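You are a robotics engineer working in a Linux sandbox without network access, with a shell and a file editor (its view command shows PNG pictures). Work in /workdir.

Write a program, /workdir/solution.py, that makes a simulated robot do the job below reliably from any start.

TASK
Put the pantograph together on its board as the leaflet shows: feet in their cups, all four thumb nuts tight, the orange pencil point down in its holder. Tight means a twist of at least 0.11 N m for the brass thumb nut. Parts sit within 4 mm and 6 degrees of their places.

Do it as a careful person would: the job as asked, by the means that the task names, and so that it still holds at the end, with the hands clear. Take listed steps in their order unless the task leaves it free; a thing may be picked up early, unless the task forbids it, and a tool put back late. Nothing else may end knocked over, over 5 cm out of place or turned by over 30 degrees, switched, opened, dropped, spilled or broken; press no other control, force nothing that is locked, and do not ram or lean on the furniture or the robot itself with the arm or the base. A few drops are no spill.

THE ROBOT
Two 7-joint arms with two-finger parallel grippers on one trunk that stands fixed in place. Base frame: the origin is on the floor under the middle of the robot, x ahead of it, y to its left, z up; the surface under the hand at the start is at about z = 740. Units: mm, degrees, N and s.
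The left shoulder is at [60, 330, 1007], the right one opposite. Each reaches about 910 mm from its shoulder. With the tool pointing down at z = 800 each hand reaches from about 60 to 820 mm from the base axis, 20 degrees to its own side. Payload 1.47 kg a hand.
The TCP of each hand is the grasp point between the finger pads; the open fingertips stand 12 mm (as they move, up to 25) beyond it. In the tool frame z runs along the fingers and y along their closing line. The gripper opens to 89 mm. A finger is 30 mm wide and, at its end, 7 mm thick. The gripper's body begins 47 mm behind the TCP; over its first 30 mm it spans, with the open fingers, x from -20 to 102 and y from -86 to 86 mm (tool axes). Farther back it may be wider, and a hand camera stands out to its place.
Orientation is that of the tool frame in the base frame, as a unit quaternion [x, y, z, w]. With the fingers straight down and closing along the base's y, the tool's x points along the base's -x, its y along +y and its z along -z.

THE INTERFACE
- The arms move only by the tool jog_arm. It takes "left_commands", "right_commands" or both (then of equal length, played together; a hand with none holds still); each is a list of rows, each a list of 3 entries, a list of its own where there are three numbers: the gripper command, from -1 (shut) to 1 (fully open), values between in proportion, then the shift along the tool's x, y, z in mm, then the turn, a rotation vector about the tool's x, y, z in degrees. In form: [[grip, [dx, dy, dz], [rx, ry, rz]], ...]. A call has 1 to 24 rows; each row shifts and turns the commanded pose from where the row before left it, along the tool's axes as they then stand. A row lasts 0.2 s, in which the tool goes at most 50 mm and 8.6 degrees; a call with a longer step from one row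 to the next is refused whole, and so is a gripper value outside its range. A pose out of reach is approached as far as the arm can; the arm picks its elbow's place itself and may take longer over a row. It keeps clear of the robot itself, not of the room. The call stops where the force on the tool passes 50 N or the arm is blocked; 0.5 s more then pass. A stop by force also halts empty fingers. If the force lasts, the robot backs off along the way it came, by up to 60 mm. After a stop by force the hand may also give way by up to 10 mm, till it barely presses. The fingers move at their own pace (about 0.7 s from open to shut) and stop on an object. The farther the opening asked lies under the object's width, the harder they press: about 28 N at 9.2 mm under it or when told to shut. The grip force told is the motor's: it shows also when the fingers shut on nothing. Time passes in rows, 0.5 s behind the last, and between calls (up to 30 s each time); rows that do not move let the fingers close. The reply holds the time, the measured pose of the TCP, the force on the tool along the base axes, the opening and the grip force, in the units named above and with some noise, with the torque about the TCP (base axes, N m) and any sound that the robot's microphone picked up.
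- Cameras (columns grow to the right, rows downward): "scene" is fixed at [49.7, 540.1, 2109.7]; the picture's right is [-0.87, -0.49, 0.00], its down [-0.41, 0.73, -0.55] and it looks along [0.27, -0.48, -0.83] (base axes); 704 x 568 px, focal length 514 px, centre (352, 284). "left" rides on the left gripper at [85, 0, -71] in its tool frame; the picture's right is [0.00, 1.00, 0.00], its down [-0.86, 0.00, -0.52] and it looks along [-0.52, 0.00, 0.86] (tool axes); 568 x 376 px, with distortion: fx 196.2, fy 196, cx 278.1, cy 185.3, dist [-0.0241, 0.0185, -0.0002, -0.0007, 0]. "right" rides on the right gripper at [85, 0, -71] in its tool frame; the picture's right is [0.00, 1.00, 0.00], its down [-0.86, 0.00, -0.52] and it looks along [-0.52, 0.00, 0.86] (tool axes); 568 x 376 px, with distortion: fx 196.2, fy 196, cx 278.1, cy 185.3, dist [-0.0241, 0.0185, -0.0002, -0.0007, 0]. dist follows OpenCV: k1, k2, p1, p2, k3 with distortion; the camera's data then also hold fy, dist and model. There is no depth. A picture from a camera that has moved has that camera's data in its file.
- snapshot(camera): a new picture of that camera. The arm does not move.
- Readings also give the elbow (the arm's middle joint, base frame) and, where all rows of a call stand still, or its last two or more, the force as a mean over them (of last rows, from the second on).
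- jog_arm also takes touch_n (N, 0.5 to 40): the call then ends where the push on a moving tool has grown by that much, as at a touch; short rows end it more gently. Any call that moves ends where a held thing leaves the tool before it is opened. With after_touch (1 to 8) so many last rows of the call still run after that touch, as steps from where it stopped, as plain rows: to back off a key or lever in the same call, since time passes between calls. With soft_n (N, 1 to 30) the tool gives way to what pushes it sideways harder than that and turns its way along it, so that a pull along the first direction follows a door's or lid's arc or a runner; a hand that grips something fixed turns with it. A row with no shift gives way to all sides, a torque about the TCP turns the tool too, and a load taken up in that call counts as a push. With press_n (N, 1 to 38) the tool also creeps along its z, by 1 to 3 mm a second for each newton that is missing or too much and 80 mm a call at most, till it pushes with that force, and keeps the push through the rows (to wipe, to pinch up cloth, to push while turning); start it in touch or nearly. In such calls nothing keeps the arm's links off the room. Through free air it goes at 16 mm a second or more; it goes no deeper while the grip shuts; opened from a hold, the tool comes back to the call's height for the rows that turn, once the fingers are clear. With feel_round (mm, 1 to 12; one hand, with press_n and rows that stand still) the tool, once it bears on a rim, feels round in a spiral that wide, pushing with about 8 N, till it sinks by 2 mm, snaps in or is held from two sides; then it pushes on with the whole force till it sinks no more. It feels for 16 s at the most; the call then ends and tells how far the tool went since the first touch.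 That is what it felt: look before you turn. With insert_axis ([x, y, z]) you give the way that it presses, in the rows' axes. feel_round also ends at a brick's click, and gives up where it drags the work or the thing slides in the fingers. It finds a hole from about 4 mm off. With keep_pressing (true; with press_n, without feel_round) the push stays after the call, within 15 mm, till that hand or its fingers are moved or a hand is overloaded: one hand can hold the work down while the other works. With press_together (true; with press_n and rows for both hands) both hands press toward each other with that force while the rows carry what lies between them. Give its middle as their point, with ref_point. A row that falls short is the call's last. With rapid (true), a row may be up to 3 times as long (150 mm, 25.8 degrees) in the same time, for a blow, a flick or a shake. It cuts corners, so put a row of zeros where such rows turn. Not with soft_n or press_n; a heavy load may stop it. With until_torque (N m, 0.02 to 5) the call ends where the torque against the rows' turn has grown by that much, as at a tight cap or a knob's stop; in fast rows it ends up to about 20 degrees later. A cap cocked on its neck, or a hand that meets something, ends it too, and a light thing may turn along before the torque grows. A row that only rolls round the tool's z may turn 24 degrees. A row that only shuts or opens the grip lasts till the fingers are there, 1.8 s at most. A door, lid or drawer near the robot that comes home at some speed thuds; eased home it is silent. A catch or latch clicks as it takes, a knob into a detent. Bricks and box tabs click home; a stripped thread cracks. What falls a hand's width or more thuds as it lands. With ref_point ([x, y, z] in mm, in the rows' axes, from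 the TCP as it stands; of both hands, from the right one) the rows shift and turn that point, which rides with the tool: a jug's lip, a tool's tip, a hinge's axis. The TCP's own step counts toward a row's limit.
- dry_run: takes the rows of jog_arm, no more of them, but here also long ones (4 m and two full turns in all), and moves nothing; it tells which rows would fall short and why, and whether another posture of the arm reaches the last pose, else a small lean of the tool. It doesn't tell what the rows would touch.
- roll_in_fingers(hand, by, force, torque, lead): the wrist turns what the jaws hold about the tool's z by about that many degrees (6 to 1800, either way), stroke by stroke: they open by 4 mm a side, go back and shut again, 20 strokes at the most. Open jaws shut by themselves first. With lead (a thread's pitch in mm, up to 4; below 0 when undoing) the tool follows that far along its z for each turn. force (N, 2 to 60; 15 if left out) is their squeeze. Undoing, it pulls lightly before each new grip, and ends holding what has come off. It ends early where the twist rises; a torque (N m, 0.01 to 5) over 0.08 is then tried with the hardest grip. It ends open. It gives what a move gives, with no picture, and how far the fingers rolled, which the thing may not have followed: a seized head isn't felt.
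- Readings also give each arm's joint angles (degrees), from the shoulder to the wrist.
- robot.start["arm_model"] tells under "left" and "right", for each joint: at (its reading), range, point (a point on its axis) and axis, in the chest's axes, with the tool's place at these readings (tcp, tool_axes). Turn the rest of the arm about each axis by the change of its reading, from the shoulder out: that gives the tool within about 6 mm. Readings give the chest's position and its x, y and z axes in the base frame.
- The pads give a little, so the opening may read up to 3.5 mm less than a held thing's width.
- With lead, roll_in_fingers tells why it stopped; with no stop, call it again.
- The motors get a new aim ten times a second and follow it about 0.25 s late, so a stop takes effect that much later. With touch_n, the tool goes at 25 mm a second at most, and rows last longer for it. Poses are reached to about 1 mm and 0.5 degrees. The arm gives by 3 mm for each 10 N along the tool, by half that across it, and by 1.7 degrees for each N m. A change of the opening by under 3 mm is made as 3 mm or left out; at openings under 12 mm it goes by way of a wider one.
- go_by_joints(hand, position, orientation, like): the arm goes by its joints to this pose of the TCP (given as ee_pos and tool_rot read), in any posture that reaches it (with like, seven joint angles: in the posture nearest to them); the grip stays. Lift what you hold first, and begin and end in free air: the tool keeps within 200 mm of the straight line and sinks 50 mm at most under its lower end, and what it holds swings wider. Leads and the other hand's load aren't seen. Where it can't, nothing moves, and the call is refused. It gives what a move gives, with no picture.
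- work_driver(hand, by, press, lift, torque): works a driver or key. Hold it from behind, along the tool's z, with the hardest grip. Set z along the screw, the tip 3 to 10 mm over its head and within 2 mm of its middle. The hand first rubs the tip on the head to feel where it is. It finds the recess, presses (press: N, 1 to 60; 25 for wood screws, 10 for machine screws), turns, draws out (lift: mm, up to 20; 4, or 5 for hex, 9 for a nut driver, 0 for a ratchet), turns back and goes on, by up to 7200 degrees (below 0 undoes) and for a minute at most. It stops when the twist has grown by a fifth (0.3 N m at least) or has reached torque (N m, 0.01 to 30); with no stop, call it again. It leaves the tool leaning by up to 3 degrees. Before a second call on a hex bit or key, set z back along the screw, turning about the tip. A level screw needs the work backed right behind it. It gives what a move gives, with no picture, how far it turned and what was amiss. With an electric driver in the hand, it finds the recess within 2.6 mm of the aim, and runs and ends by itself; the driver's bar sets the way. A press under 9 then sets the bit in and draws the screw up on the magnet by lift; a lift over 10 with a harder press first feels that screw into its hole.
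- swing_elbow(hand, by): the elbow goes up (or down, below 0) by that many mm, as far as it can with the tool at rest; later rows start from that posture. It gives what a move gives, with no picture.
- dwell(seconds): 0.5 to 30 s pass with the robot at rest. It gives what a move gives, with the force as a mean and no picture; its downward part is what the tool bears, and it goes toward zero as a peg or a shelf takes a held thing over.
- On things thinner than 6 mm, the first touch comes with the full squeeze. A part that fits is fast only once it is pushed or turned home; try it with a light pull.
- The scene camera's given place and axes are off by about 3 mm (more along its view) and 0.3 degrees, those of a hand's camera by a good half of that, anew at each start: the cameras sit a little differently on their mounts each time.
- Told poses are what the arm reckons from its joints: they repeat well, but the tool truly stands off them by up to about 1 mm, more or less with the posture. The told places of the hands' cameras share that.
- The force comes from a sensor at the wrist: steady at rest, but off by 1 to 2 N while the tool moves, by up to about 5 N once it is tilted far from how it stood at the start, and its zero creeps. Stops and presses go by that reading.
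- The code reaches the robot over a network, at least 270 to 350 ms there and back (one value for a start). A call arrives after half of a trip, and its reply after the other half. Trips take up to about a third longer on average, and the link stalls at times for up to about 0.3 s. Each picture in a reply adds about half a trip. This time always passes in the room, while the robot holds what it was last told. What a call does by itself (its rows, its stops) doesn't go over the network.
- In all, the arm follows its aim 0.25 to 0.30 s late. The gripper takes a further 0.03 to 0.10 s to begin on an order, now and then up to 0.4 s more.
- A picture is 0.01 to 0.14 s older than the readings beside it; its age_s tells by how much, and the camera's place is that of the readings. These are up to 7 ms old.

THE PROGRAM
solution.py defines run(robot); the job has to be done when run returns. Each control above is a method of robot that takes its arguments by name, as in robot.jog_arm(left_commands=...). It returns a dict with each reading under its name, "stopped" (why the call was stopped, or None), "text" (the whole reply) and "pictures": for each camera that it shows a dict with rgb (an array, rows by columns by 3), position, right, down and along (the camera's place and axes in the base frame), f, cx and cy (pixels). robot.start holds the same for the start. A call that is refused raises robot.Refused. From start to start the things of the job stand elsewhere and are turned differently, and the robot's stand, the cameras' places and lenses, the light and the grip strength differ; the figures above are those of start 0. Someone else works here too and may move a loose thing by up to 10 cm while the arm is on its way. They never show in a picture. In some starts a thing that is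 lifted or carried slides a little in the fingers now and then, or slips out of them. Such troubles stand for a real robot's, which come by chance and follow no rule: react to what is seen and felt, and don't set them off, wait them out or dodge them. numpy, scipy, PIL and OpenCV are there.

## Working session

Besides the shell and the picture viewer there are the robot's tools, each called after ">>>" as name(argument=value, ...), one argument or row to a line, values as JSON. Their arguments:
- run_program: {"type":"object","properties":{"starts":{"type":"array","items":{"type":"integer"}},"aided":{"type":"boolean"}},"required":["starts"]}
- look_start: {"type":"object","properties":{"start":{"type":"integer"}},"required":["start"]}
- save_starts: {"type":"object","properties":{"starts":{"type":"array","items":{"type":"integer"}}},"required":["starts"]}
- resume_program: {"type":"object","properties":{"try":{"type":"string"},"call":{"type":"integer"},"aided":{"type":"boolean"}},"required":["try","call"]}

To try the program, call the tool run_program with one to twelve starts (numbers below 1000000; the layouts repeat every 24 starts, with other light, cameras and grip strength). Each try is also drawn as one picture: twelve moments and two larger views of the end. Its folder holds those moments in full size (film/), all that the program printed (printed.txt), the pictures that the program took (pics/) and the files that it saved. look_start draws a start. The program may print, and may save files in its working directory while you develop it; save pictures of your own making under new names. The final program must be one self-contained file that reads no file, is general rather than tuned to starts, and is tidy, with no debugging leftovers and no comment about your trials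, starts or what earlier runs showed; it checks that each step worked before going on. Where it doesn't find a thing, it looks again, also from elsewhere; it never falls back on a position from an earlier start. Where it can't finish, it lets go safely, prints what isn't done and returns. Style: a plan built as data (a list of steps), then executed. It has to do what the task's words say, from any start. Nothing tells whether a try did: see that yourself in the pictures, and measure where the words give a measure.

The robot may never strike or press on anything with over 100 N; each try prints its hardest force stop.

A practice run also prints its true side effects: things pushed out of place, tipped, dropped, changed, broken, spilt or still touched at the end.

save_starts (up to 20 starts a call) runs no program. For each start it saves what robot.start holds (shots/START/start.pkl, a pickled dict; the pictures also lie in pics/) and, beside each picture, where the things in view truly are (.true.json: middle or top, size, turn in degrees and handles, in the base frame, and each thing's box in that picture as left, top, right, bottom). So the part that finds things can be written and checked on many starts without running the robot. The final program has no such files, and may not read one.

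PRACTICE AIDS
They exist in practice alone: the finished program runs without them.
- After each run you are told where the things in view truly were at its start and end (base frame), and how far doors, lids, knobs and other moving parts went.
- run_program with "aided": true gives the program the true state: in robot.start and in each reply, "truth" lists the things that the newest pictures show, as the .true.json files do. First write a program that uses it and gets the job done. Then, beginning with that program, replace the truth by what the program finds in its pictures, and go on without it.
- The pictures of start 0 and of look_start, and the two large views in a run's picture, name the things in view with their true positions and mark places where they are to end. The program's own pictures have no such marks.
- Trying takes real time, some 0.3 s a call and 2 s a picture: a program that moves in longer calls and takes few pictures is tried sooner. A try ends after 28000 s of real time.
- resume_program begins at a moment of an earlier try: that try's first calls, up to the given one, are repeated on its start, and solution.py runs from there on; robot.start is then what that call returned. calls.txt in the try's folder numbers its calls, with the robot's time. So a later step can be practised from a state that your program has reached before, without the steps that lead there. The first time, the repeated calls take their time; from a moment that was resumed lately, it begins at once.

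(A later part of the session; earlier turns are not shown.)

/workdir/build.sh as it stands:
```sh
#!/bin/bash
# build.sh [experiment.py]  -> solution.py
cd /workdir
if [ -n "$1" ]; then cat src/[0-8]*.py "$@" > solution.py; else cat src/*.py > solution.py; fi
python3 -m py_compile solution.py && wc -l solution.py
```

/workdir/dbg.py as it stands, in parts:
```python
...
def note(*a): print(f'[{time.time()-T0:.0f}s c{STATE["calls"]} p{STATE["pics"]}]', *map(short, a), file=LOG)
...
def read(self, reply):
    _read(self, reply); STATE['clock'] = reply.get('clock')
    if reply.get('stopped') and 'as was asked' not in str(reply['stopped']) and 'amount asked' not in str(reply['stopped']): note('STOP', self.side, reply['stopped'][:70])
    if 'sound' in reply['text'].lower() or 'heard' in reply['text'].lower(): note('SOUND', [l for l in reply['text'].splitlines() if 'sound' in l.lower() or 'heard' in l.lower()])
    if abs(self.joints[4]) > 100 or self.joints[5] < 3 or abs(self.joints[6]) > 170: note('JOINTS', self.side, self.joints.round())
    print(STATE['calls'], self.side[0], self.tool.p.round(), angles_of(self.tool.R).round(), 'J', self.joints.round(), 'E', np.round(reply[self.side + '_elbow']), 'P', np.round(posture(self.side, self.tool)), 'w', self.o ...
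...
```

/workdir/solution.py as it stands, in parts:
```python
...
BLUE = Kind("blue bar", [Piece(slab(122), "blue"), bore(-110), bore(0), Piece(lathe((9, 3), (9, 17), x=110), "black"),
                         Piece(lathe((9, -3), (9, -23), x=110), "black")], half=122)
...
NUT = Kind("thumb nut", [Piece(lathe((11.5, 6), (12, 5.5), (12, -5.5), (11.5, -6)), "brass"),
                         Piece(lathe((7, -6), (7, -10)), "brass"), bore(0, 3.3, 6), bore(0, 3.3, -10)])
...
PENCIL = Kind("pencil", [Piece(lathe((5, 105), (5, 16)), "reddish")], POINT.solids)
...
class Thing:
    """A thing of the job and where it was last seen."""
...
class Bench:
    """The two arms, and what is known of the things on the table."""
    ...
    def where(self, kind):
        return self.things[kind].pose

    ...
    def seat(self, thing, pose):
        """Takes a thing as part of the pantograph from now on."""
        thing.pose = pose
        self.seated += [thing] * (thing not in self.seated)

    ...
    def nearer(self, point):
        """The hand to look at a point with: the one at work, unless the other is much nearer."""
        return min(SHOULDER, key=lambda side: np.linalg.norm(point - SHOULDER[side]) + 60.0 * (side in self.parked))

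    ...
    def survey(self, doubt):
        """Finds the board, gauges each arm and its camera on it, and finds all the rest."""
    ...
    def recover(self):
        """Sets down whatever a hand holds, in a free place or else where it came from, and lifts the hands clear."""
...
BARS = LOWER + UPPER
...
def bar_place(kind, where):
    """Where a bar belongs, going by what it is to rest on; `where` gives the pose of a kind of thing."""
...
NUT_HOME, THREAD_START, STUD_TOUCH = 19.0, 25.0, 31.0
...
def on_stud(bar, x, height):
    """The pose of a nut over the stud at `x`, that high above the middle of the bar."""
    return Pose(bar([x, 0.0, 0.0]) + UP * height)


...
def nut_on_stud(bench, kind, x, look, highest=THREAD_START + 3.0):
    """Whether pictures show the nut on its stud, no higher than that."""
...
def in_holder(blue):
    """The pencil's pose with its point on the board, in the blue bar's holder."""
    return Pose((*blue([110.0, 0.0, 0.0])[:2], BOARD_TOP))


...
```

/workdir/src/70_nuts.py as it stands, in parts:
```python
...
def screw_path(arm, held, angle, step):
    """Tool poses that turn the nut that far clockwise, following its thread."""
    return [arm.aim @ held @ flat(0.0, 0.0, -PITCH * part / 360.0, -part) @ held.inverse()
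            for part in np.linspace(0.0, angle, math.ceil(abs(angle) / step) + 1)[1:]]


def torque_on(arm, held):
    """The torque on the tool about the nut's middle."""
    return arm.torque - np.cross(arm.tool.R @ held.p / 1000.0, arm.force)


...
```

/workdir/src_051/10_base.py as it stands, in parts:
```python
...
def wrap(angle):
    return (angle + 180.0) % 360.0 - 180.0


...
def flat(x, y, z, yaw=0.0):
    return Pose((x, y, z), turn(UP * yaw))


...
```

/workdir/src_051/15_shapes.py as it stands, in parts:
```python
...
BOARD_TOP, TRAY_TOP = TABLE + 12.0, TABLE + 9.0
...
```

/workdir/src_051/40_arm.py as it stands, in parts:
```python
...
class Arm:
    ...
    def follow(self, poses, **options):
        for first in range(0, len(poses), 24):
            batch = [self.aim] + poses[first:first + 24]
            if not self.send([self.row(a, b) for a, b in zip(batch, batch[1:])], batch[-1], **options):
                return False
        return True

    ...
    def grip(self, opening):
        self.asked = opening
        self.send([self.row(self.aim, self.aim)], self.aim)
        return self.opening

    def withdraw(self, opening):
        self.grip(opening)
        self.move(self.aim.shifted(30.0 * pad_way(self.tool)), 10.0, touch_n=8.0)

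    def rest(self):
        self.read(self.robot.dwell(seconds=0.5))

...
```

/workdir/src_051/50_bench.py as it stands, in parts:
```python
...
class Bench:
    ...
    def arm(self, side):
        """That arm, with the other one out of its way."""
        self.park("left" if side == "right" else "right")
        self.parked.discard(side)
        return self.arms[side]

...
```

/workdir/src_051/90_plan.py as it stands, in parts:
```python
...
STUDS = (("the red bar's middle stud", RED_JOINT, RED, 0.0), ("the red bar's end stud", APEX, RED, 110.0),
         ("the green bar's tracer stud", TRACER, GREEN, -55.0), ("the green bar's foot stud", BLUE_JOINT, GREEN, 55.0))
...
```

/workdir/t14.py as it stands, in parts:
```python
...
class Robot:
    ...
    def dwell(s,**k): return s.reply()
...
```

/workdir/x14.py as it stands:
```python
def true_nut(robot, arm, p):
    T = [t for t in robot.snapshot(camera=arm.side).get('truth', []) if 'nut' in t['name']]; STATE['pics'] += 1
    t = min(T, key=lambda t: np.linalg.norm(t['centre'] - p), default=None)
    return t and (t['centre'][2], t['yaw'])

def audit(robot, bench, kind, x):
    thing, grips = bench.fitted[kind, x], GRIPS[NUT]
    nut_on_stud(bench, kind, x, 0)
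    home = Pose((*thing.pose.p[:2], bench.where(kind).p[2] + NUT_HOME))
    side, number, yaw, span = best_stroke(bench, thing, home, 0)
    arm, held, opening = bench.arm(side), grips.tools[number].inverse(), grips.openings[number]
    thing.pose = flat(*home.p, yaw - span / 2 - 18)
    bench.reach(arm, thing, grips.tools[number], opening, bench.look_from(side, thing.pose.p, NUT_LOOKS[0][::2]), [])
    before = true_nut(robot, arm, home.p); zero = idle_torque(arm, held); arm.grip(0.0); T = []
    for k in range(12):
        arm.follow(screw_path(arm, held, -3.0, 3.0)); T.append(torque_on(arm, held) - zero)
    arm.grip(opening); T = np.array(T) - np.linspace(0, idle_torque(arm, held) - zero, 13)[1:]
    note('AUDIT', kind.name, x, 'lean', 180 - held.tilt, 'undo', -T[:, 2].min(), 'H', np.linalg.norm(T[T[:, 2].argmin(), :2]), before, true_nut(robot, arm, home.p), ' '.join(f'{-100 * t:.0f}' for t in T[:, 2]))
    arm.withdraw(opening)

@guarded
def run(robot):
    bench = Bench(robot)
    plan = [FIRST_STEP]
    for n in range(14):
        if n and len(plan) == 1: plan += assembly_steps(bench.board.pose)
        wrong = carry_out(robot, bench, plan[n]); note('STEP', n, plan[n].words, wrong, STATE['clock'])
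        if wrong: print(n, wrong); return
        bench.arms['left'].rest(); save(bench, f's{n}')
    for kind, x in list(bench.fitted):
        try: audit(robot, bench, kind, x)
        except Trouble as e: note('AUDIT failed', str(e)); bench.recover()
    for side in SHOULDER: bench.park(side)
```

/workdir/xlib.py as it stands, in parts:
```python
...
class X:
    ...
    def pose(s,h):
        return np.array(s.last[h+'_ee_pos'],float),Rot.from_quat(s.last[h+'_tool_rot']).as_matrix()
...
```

View /workdir/v/a.png

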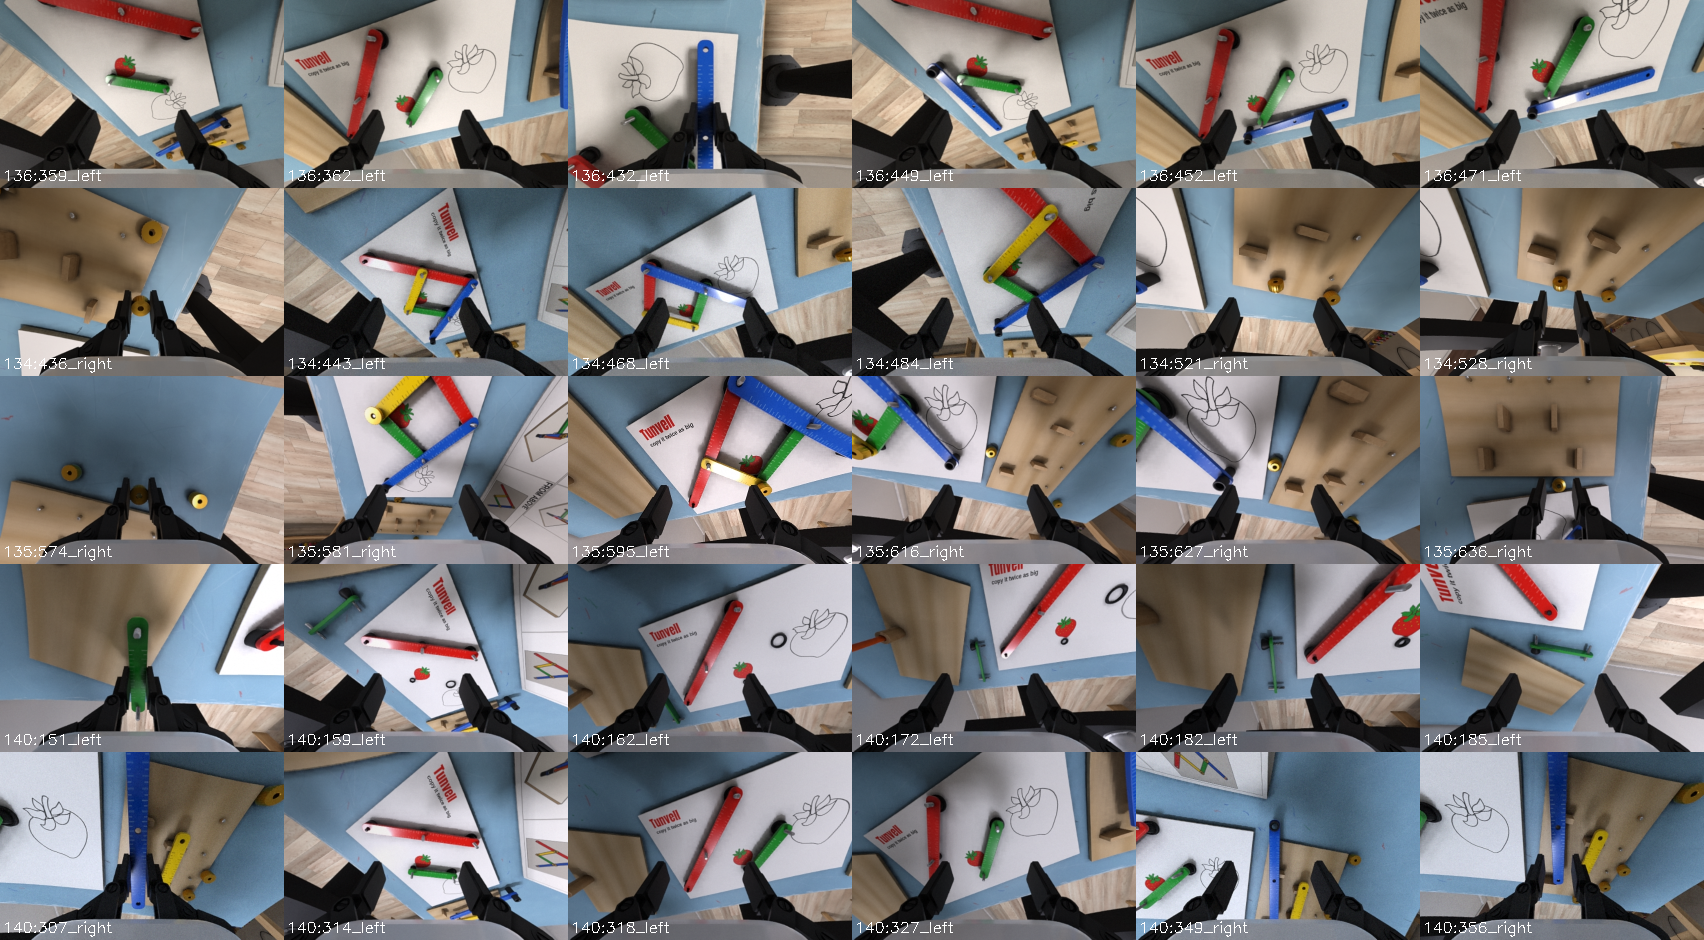

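```bash
cd /workdir; python3 - <<'E'
s=open('x14.py').read()
a=s.index('@guarded')
open('x18.py','w').write(s[:a]+'''
@guarded
def run(robot):
    bench = Bench(robot)
    bench.survey(0)
    for kind in BARS: bench.seat(bench.parts[kind], bar_place(kind, bench.where))
    bench.seat(bench.parts[PENCIL], in_holder(bench.where(BLUE)))
    bench.nuts = []
    for _, _, kind, x in STUDS:
        nut = bench.fitted[kind, x] = Thing(NUT, on_stud(bench.where(kind), x, NUT_HOME)); bench.nuts.append(nut); bench.seat(nut, nut.pose)
    seen = {}
    for kind, x in list(bench.fitted):
        nut_on_stud(bench, kind, x, 0); p = bench.fitted[kind, x].pose.p
        note('HEIGHT', kind.name, x, true_nut(robot, bench.arms[bench.nearer(p)], p))
    for kind, x in list(bench.fitted):
        try: audit(robot, bench, kind, x)
        except Trouble as e: note('AUDIT failed', str(e)); bench.recover()
''')
E
./build.sh src/90_plan.py dbg.py x18.py; tail -1 runs/051_start135/calls.txt runs/051_start136/calls.txt 2>/dev/null || (tail -n1 runs/051_start135/calls.txt; tail -n1 runs/051_start136/calls.txt)
```

```text
2151 solution.py
1318 2726.9 s jog_arm
1731 3571.6 s jog_arm
```

>>> resume_program(
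  try="051_start135",
  call=1318,
  aided=true,
)

```text
start 135: the program ran to its end; ended at 2769 s after 29 calls; force stops 0; side effects: none; picture: runs/052_start135/film.png
truly, at the start (base frame, mm): pantograph board middle [658.0, 63.0, 760.0], turned -82.0 degrees; red pantograph bar middle [763.0, 400.0, 769.0], turned 3.0 degrees; green pantograph bar middle [700.0, 338.0, 768.0], turned 4.0 degrees; blue pantograph bar middle [692.0, -188.0, 770.0], turned 0.0 degrees; yellow pantograph bar middle [692.0, -248.0, 773.0], turned 0.0 degrees; jumbo pencil middle [701.0, 459.0, 801.0], turned -86.0 degrees; brass thumb nut middle [645.0, -376.0, 748.0], turned 15.0 degrees; brass thumb nut middle [552.0, -382.0, 748.0], turned -50.0 degrees; brass thumb nut middle [566.0, -266.0, 757.0], turned -24.0 degrees; brass thumb nut middle [748.0, -374.0, 748.0], turned 35.0 degrees
truly, at the end (base frame, mm): pantograph board middle [659.0, 64.0, 760.0], turned -82.0 degrees; red pantograph bar middle [665.0, 157.0, 771.0], turned -34.0 degrees; green pantograph bar middle [640.0, 41.0, 771.0], turned -34.0 degrees; blue pantograph bar middle [686.0, 11.0, 772.0], turned -129.0 degrees; yellow pantograph bar middle [630.0, 114.0, 775.0], turned 50.0 degrees; jumbo pencil middle [617.0, -73.0, 804.0], turned 93.0 degrees; brass thumb nut middle [665.0, 157.0, 786.0], turned -110.0 degrees; brass thumb nut middle [757.0, 96.0, 786.0], turned 56.0 degrees; brass thumb nut middle [595.0, 72.0, 786.0], turned 37.0 degrees; brass thumb nut middle [686.0, 11.0, 786.0], turned 54.0 degrees; lower bar board middle [696.0, 398.0, 765.0], turned -86.0 degrees; upper bar board middle [692.0, -248.0, 755.0], turned -90.0 degrees
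Trouble('the board is not to be seen')
```

```bash
cd /workdir; cmp solution.py final_051.py; cp final_051.py solution.py; cmp solution.py runs/051_start143/solution.py && echo "solution.py = the tested final"; ls runs | tail -3; tail -12 runs/052_start135/log.txt | cut -c1-200; grep -n "def find_board" -A22 src/30*; grep -n "^BOARD_TOP\|BOARD_TOP =\|BOARD_TOP," src/1* | head
```

```text
solution.py final_051.py differ: byte 59795, line 1176
solution.py = the tested final
051_start142
051_start143
052_start135
Traceback (most recent call last):
  File "solution.py", line 2111, in run
    try: f(Counting(robot))
         ~^^^^^^^^^^^^^^^^^
  File "solution.py", line 2139, in run
    bench.survey(0)
    ~~~~~~~~~~~~^^^
  File "solution.py", line 1381, in survey
    raise Trouble("the board is not to be seen")
<run_path>.Trouble: the board is not to be seen

48:def find_board(kind, views):
49-    white = merged(views, "white", BOARD_TOP)
50-    _, (x, y), yaw = best_rectangles(white, 380.0, 250.0, 12.0, 2.0)[0]
51-    tries = []
52-    for way in (yaw, yaw + 180.0):
53-        pose, _ = fit(SHEET, flat(x, y, BOARD_TOP, way), views, (9, 9, 0, 0, 0, 3), (8, 4, 2))
54-        tries.append(fit(kind, pose, views, (3, 3, 0, 0, 0, 1), (4, 2, 1.5)))
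55-    pose, support = max(tries, key=lambda item: item[1])
56-    return pose if support > 0.3 else None
57-
58-
59-def find_trays(views, board):
60-    """The wooden side boards left and right of the board."""
61-    wood = merged(views, "wood", TRAY_TOP) * (FIELD[..., 0] > 500.0)
62-    trays = []
63-    for kind, sign in ((STAND_TRAY, 1.0), (RACK_TRAY, -1.0)):
64-        _, (x, y), yaw = best_rectangles(wood * (sign * (FIELD[..., 1] - board.p[1]) > 0), 280.0, 180.0, 12.0, 2.0)[0]
65-        guesses = [flat(x, y, TRAY_TOP, wrap(2 * yaw) / 2) @ Pose([shift, 0, 0]) for shift in (0, -12, 12, -24, 24)]
66-        trays.append(Thing(kind, best_fit(kind, guesses, views, (6, 6, 0, 0, 0, 2))[0]))
67-    return trays
68-
69-
70-def find_backdrop(views, board):
src/15_shapes.py:75:BOARD_TOP, TRAY_TOP = TABLE + 12.0, TABLE + 9.0
```

```bash
cd /workdir; python3 - <<'E'
s=open('x18.py').read()
s=s.replace('''    bench.survey(0)
''','''    global BOARD
    bench.board.pose = flat(0.0, 0.0, BOARD_TOP, 0.0)
    for kind in BARS: bench.seat(bench.parts[kind], bar_place(kind, bench.where))
    bare, whole = BOARD, bench.whole()
    bench = Bench(robot); bench.take_stock = lambda views: None
    BOARD = whole
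    bench.survey(0)
    BOARD = bare
''')
open('x18.py','w').write(s)
E
./build.sh src/90_plan.py dbg.py x18.py
```

```text
2158 solution.py
```

>>> resume_program(
  try="051_start135",
  call=1318,
  aided=true,
)

```text
start 135: the program ran to its end; ended at 3247 s after 297 calls; force stops 0; side effects: none; picture: runs/053_start135/film.png
truly, at the start (base frame, mm): pantograph board middle [658.0, 63.0, 760.0], turned -82.0 degrees; red pantograph bar middle [763.0, 400.0, 769.0], turned 3.0 degrees; green pantograph bar middle [700.0, 338.0, 768.0], turned 4.0 degrees; blue pantograph bar middle [692.0, -188.0, 770.0], turned 0.0 degrees; yellow pantograph bar middle [692.0, -248.0, 773.0], turned 0.0 degrees; jumbo pencil middle [701.0, 459.0, 801.0], turned -86.0 degrees; brass thumb nut middle [645.0, -376.0, 748.0], turned 15.0 degrees; brass thumb nut middle [552.0, -382.0, 748.0], turned -50.0 degrees; brass thumb nut middle [566.0, -266.0, 757.0], turned -24.0 degrees; brass thumb nut middle [748.0, -374.0, 748.0], turned 35.0 degrees
truly, at the end (base frame, mm): pantograph board middle [659.0, 64.0, 760.0], turned -82.0 degrees; red pantograph bar middle [665.0, 157.0, 771.0], turned -34.0 degrees; green pantograph bar middle [641.0, 42.0, 771.0], turned -33.0 degrees; blue pantograph bar middle [687.0, 12.0, 772.0], turned -129.0 degrees; yellow pantograph bar middle [630.0, 114.0, 775.0], turned 50.0 degrees; jumbo pencil middle [618.0, -73.0, 804.0], turned 94.0 degrees; brass thumb nut middle [665.0, 157.0, 786.0], turned -75.0 degrees; brass thumb nut middle [756.0, 96.0, 786.0], turned 92.0 degrees; brass thumb nut middle [595.0, 72.0, 786.0], turned 70.0 degrees; brass thumb nut middle [687.0, 12.0, 786.0], turned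 89.0 degrees; upper bar board middle [692.0, -248.0, 755.0], turned -90.0 degrees; pantograph leaflet middle [996.0, 38.0, 873.0], turned -84.0 degrees; lower bar board middle [696.0, 398.0, 765.0], turned -86.0 degrees
```

```bash
cd /workdir && cp solution.py probe_053.py; cp final_051.py solution.py; grep -E "HEIGHT|AUDIT|Trouble|Error|STOP|SOUND|fit survey" $(ls -d runs/*_start135 | tail -1)/log.txt | cut -c1-220
```

```text
[56s c40 p13]   fit survey pantograph (7 8 9 10 11 12) s 0.74 <[659.7  62.3 752. ] y-81.9 t0.0> d [-0.43  0.79  0.03] [ 0.    0.   -0.29] [ 0.68  0.88 -1.68 -0.14 -0.05  0.1 ] [ 0.   -0.03 -0.08 -0.01 -0.04 -0.03  0.03]
[78s c53 p16]   fit survey pantograph (3 4 5 6 14 15) s 0.74 <[659.2  62.8 752.2] y-81.8 t0.0> d [-0.62 -0.45  0.15] [0.   0.   0.13] [-1.07  1.1   0.53  0.16 -0.09 -0.06] [ 0.01 -0.03  0.   -0.02  0.07 -0.06  0.01]
[98s c63 p20] HEIGHT red bar 0.00 (786.00 -110.00)
[117s c74 p24] HEIGHT red bar 110.00 (786.00 56.00)
[134s c85 p28] HEIGHT green bar -55.00 (786.00 37.00)
[153s c96 p32] HEIGHT green bar 55.00 (786.00 54.00)
[280s c145 p40] AUDIT red bar 0.00 lean 0.00 undo 0.07 H 0.06 (786.00 -110.00) (786.00 -74.00) 7 4 7 -0 -3 5 1 2 1 2 3 2
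[396s c194 p48] AUDIT red bar 110.00 lean 20.00 undo 0.15 H 0.10 (786.00 57.00) (786.00 92.00) 8 15 7 6 6 -1 5 1 3 1 2 1
[519s c245 p56] AUDIT green bar -55.00 lean 0.00 undo 0.22 H 0.06 (786.00 37.00) (786.00 70.00) 22 17 12 13 -1 1 3 3 2 2 2 1
[639s c295 p64] AUDIT green bar 55.00 lean 10.00 undo 0.21 H 0.09 (786.00 54.00) (786.00 89.00) 21 15 5 11 7 4 3 -1 3 2 1 0
```

```bash
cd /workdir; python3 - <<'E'
s=open('x18.py').read()
a=s.index("    before = true_nut"); b=s.index('@guarded')
s=s[:a]+'''    def zero_():
        arm.read(robot.dwell(seconds=3.0)); return torque_on(arm, held)
    def sweep(step, count, label):
        zero = zero_(); arm.grip(0.0); arm.rest(); T = [torque_on(arm, held) - zero]; Y = [true_nut(robot, arm, home.p)[1]]
        for k in range(count):
            arm.follow(screw_path(arm, held, step, abs(step))); T.append(torque_on(arm, held) - zero); Y.append(true_nut(robot, arm, home.p)[1])
            if T[-1][2] > 0.27: break
        arm.grip(opening); drift = zero_() - zero; T = np.array(T) - np.linspace(0, drift, len(T))
        note('CURVE', kind.name, x, label, 'drift', drift[2], ' '.join(f'{wrap(y - y0):.0f}:{100 * t:.0f}' for y, t in zip(Y, T[:, 2])), 'end', wrap(true_nut(robot, arm, home.p)[1] - y0))
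    y0 = true_nut(robot, arm, home.p)[1]
    sweep(-1.5, 18, 'undo'); sweep(2.0, 23, 'do')
    arm.withdraw(opening)

'''+s[b:]
s=s.replace("yaw - span / 2 - 18","yaw - span / 2 - 5")
a=s.index("    seen = {}"); b=s.index("    for kind, x in list(bench.fitted):\n        try")
s=s[:a]+s[b:]
open('x19.py','w').write(s)
E
./build.sh src/90_plan.py dbg.py x19.py
```

```text
2159 solution.py
```

>>> resume_program(
  try="051_start135",
  call=1318,
  aided=true,
)

```text
start 135: the program ran to its end; ended at 3404 s after 497 calls; force stops 0; side effects: none; picture: runs/054_start135/film.png
truly, at the start (base frame, mm): pantograph board middle [658.0, 63.0, 760.0], turned -82.0 degrees; red pantograph bar middle [763.0, 400.0, 769.0], turned 3.0 degrees; green pantograph bar middle [700.0, 338.0, 768.0], turned 4.0 degrees; blue pantograph bar middle [692.0, -188.0, 770.0], turned 0.0 degrees; yellow pantograph bar middle [692.0, -248.0, 773.0], turned 0.0 degrees; jumbo pencil middle [701.0, 459.0, 801.0], turned -86.0 degrees; brass thumb nut middle [645.0, -376.0, 748.0], turned 15.0 degrees; brass thumb nut middle [552.0, -382.0, 748.0], turned -50.0 degrees; brass thumb nut middle [566.0, -266.0, 757.0], turned -24.0 degrees; brass thumb nut middle [748.0, -374.0, 748.0], turned 35.0 degrees
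truly, at the end (base frame, mm): pantograph board middle [659.0, 63.0, 760.0], turned -82.0 degrees; red pantograph bar middle [665.0, 157.0, 771.0], turned -34.0 degrees; green pantograph bar middle [640.0, 41.0, 771.0], turned -34.0 degrees; blue pantograph bar middle [686.0, 11.0, 772.0], turned -130.0 degrees; yellow pantograph bar middle [630.0, 114.0, 775.0], turned 50.0 degrees; jumbo pencil middle [615.0, -74.0, 804.0], turned 92.0 degrees; brass thumb nut middle [665.0, 157.0, 786.0], turned -114.0 degrees; brass thumb nut middle [756.0, 95.0, 786.0], turned 52.0 degrees; brass thumb nut middle [594.0, 72.0, 786.0], turned 34.0 degrees; brass thumb nut middle [686.0, 11.0, 786.0], turned 51.0 degrees; upper bar board middle [692.0, -248.0, 755.0], turned -90.0 degrees; pantograph leaflet middle [996.0, 38.0, 873.0], turned -84.0 degrees; lower bar board middle [696.0, 398.0, 765.0], turned -86.0 degrees
```

```bash
cd /workdir && cp final_051.py solution.py; grep -E "CURVE|AUDIT|Trouble|Error|STOP|SOUND" $(ls -d runs/*_start135 | tail -1)/log.txt | cut -c1-330
```

```text
[308s c131 p43] CURVE red bar 0.00 undo drift -0.00 -1:-1 0:-16 0:-15 0:-15 0:-12 1:-9 1:-12 1:-9 1:-5 1:-11 1:-16 2:-17 3:-18 4:-14 6:-12 7:-12 9:-6 10:-0 12:-2 end 12.00
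[414s c156 p54] CURVE red bar 0.00 do drift 0.00 12:2 10:-1 8:5 6:14 4:11 3:7 1:24 -1:26 -2:24 -4:28 end -4.00
[637s c231 p81] CURVE red bar 110.00 undo drift -0.01 0:-1 0:-7 0:-6 1:-17 1:-11 2:-15 3:-17 5:-17 6:-11 8:-13 9:-12 11:-6 12:-6 13:-8 15:-2 17:6 18:-4 19:-2 21:-2 end 21.00
[772s c268 p98] CURVE red bar 110.00 do drift -0.01 21:1 19:3 17:7 15:4 13:9 11:10 9:3 7:3 6:8 5:16 3:18 2:15 0:25 -1:26 -3:23 -4:33 end -4.00
[945s c339 p125] CURVE green bar -55.00 undo drift -0.00 0:6 1:-20 3:-17 4:-16 6:-16 7:-14 9:-13 10:-2 12:-7 13:-6 15:1 17:-4 18:-4 20:-4 21:-3 23:-2 24:-1 26:-2 27:-1 end 27.00
[1112s c388 p148] CURVE green bar -55.00 do drift -0.00 27:0 25:2 23:2 21:3 19:2 17:5 15:4 13:8 12:6 10:7 10:11 10:7 10:7 9:11 7:16 6:14 4:15 3:18 2:18 0:26 -1:27 -3:30 end -3.00
[1333s c466 p175] CURVE green bar 55.00 undo drift 0.01 0:6 0:-11 0:-12 0:-9 0:-5 0:-4 0:-10 0:-18 1:-17 2:-14 4:-19 5:-2 7:-14 8:3 9:-12 11:-1 13:-8 14:-1 16:-3 end 16.00
[1453s c495 p188] CURVE green bar 55.00 do drift 0.01 16:6 14:5 12:5 10:11 8:10 6:4 4:19 3:22 1:18 -1:26 -2:22 -3:32 end -3.00
```

```bash
cd /workdir; cmp solution.py final_051.py && echo restored; ./build.sh src/90_plan.py dbg.py x19.py
```

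```text
restored
2159 solution.py
```

>>> resume_program(
  try="051_start136",
  call=1731,
  aided=true,
)

```text
start 136: the program ran to its end; ended at 4286 s after 528 calls; force stops 0; side effects: none; picture: runs/055_start136/film.png
truly, at the start (base frame, mm): pantograph board middle [714.0, 118.0, 760.0], turned -94.0 degrees; red pantograph bar middle [694.0, 440.0, 768.0], turned 3.0 degrees; green pantograph bar middle [697.0, 380.0, 768.0], turned 3.0 degrees; blue pantograph bar middle [704.0, -137.0, 770.0], turned 12.0 degrees; yellow pantograph bar middle [735.0, -210.0, 773.0], turned 0.0 degrees; jumbo pencil middle [701.0, 501.0, 801.0], turned -87.0 degrees; brass thumb nut middle [706.0, -328.0, 748.0], turned -87.0 degrees; brass thumb nut middle [608.0, -223.0, 757.0], turned 71.0 degrees; brass thumb nut middle [661.0, -234.0, 757.0], turned 174.0 degrees; brass thumb nut middle [844.0, -329.0, 748.0], turned -83.0 degrees; upper bar board middle [735.0, -210.0, 755.0], turned -90.0 degrees; lower bar board middle [694.0, 440.0, 765.0], turned -87.0 degrees
truly, at the end (base frame, mm): pantograph board middle [714.0, 119.0, 760.0], turned -94.0 degrees; red pantograph bar middle [740.0, 209.0, 771.0], turned -46.0 degrees; green pantograph bar middle [692.0, 102.0, 771.0], turned -46.0 degrees; blue pantograph bar middle [730.0, 63.0, 772.0], turned -142.0 degrees; yellow pantograph bar middle [697.0, 176.0, 775.0], turned 39.0 degrees; jumbo pencil middle [643.0, -4.0, 804.0], turned -121.0 degrees; brass thumb nut middle [730.0, 62.0, 786.0], turned -91.0 degrees; brass thumb nut middle [817.0, 130.0, 786.0], turned -12.0 degrees; upper bar board middle [735.0, -210.0, 755.0], turned -90.0 degrees; pantograph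 leaflet middle [1043.0, 113.0, 873.0], turned -94.0 degrees; lower bar board middle [694.0, 440.0, 765.0], turned -87.0 degrees
```

```bash
cd /workdir && cp final_051.py solution.py; grep -E "CURVE|AUDIT|Trouble|Error|STOP|SOUND" $(ls -d runs/*_start136 | tail -1)/log.txt | cut -c1-330
```

```text
[4200s c122 p43] CURVE red bar 0.00 undo drift -0.01 0:-2 0:-19 1:-15 3:-18 5:-16 6:-8 7:-8 9:-4 11:-10 12:-6 14:3 15:-4 17:-4 18:-4 20:-0 22:-2 23:-2 24:-1 26:-1 end 26.00
[4333s c165 p63] CURVE red bar 0.00 do drift -0.00 26:0 24:0 22:-2 20:1 18:0 16:4 14:7 12:1 10:6 9:10 7:12 6:12 4:18 3:16 2:18 0:19 -1:26 -2:23 -4:27 end -4.00
[4511s c242 p90] CURVE red bar 110.00 undo drift 0.05 0:-4 1:-18 2:-15 3:-13 5:-7 7:-14 8:-9 10:-6 11:-7 13:-6 14:-7 16:-6 17:-4 19:-3 20:-2 22:-3 23:-2 25:-2 26:-0 end 26.00
[4701s c295 p115] CURVE red bar 110.00 do drift -0.09 26:1 25:0 22:4 21:4 20:0 20:2 19:7 17:5 15:6 13:7 12:7 10:5 9:13 8:10 6:12 4:17 3:20 2:20 0:15 -1:23 -1:26 -1:19 -1:18 -1:19 end -1.00
[4885s c372 p142] CURVE green bar -55.00 undo drift 0.00 0:4 0:-11 0:-10 0:-13 1:-9 1:-8 1:-4 1:-7 1:-5 1:-1 1:-6 1:-8 1:-4 2:-15 3:-12 4:-13 6:-10 7:-8 8:-7 end 9.00
[4976s c399 p154] CURVE green bar -55.00 do drift 0.00 9:2 7:11 5:15 3:11 2:12 1:20 -1:21 -2:23 -3:19 -5:26 -6:28 end -6.00
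[5144s c473 p181] CURVE green bar 55.00 undo drift 0.03 0:-4 0:-8 0:-6 0:-9 0:-5 0:-5 0:-0 0:1 0:-10 0:-12 0:-15 1:-12 3:-17 4:-16 6:-5 7:-0 9:-9 10:-3 12:-3 end 12.00
[5313s c526 p206] CURVE green bar 55.00 do drift -0.05 12:2 10:8 8:9 7:12 5:10 4:16 2:17 1:23 0:23 -1:17 -2:23 -3:21 -3:21 -3:17 -3:15 -3:13 -3:12 -3:11 -3:9 -3:6 -3:3 -3:1 -3:5 -3:14 end -3.00
```

```bash
cd /workdir && cmp solution.py runs/051_start132/solution.py && cmp solution.py runs/051_start143/solution.py && echo "identical to the tested program"; python3 -m py_compile solution.py && wc -l solution.py; grep -nE "open\(|pickle|truth|note\(|\.true|import " solution.py; grep -n "print(" solution.py; grep -nE "#" solution.py | grep -v -- "-----" | cut -c1-170; sed -n 1,14p solution.py
```

```text
identical to the tested program
2011 solution.py
2:import collections
3:import copy
4:import functools
5:import itertools
6:import math
8:import cv2
9:import numpy as np
10:from scipy.spatial.transform import Rotation
2005:    print(assemble(robot, bench))
2011:        print(f"The hands are not at rest: {trouble}.")
460:            if piece.tone == "brass" and abs(unit(eye)[2]) > 0.89:      # seen this flat, its wall mirrors the ground
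934:    prices += 5.0 * np.sum(np.cumsum(clear, 1) == 0, 1)                         # how far it has to go that way
938:    stands += [(5.0, body[:, 2].max() - middle[2], without_it, 12.0)]           # no room behind it: hook it from above
999:             for height, lean, sign in itertools.product((88, 60, 32), range(50, 131, 10), (1, -1))]        # only to move it
1286:        if kind is NUT:                             # it is too small for one camera to tell its distance
1450:        support = Relief(self.seated, self.backdrop * (self.backdrop < TABLE + 20.0))        # the leaflet pictures nuts too
1705:    covered = kind in LOWER and thing in bench.seated               # the upper bars may hide both its ends
1898:            if twist > SNUG and tipping > RUBBING:          # a fingertip on the bar feels like a tight nut, but tips the hand
1900:            elif twist > ENOUGH or min(twist, max(twists)) > TIGHT:         # weak pads slip early, so they draw twice
"""Assembles a pantograph on its board with two arms and their hand cameras."""
import collections
import copy
import functools
import itertools
import math

import cv2
import numpy as np
from scipy.spatial.transform import Rotation

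UP = np.array([0.0, 0.0, 1.0])
TABLE = 740.0
CHEST = np.array([0.0, 0.0, 1007.0])
```

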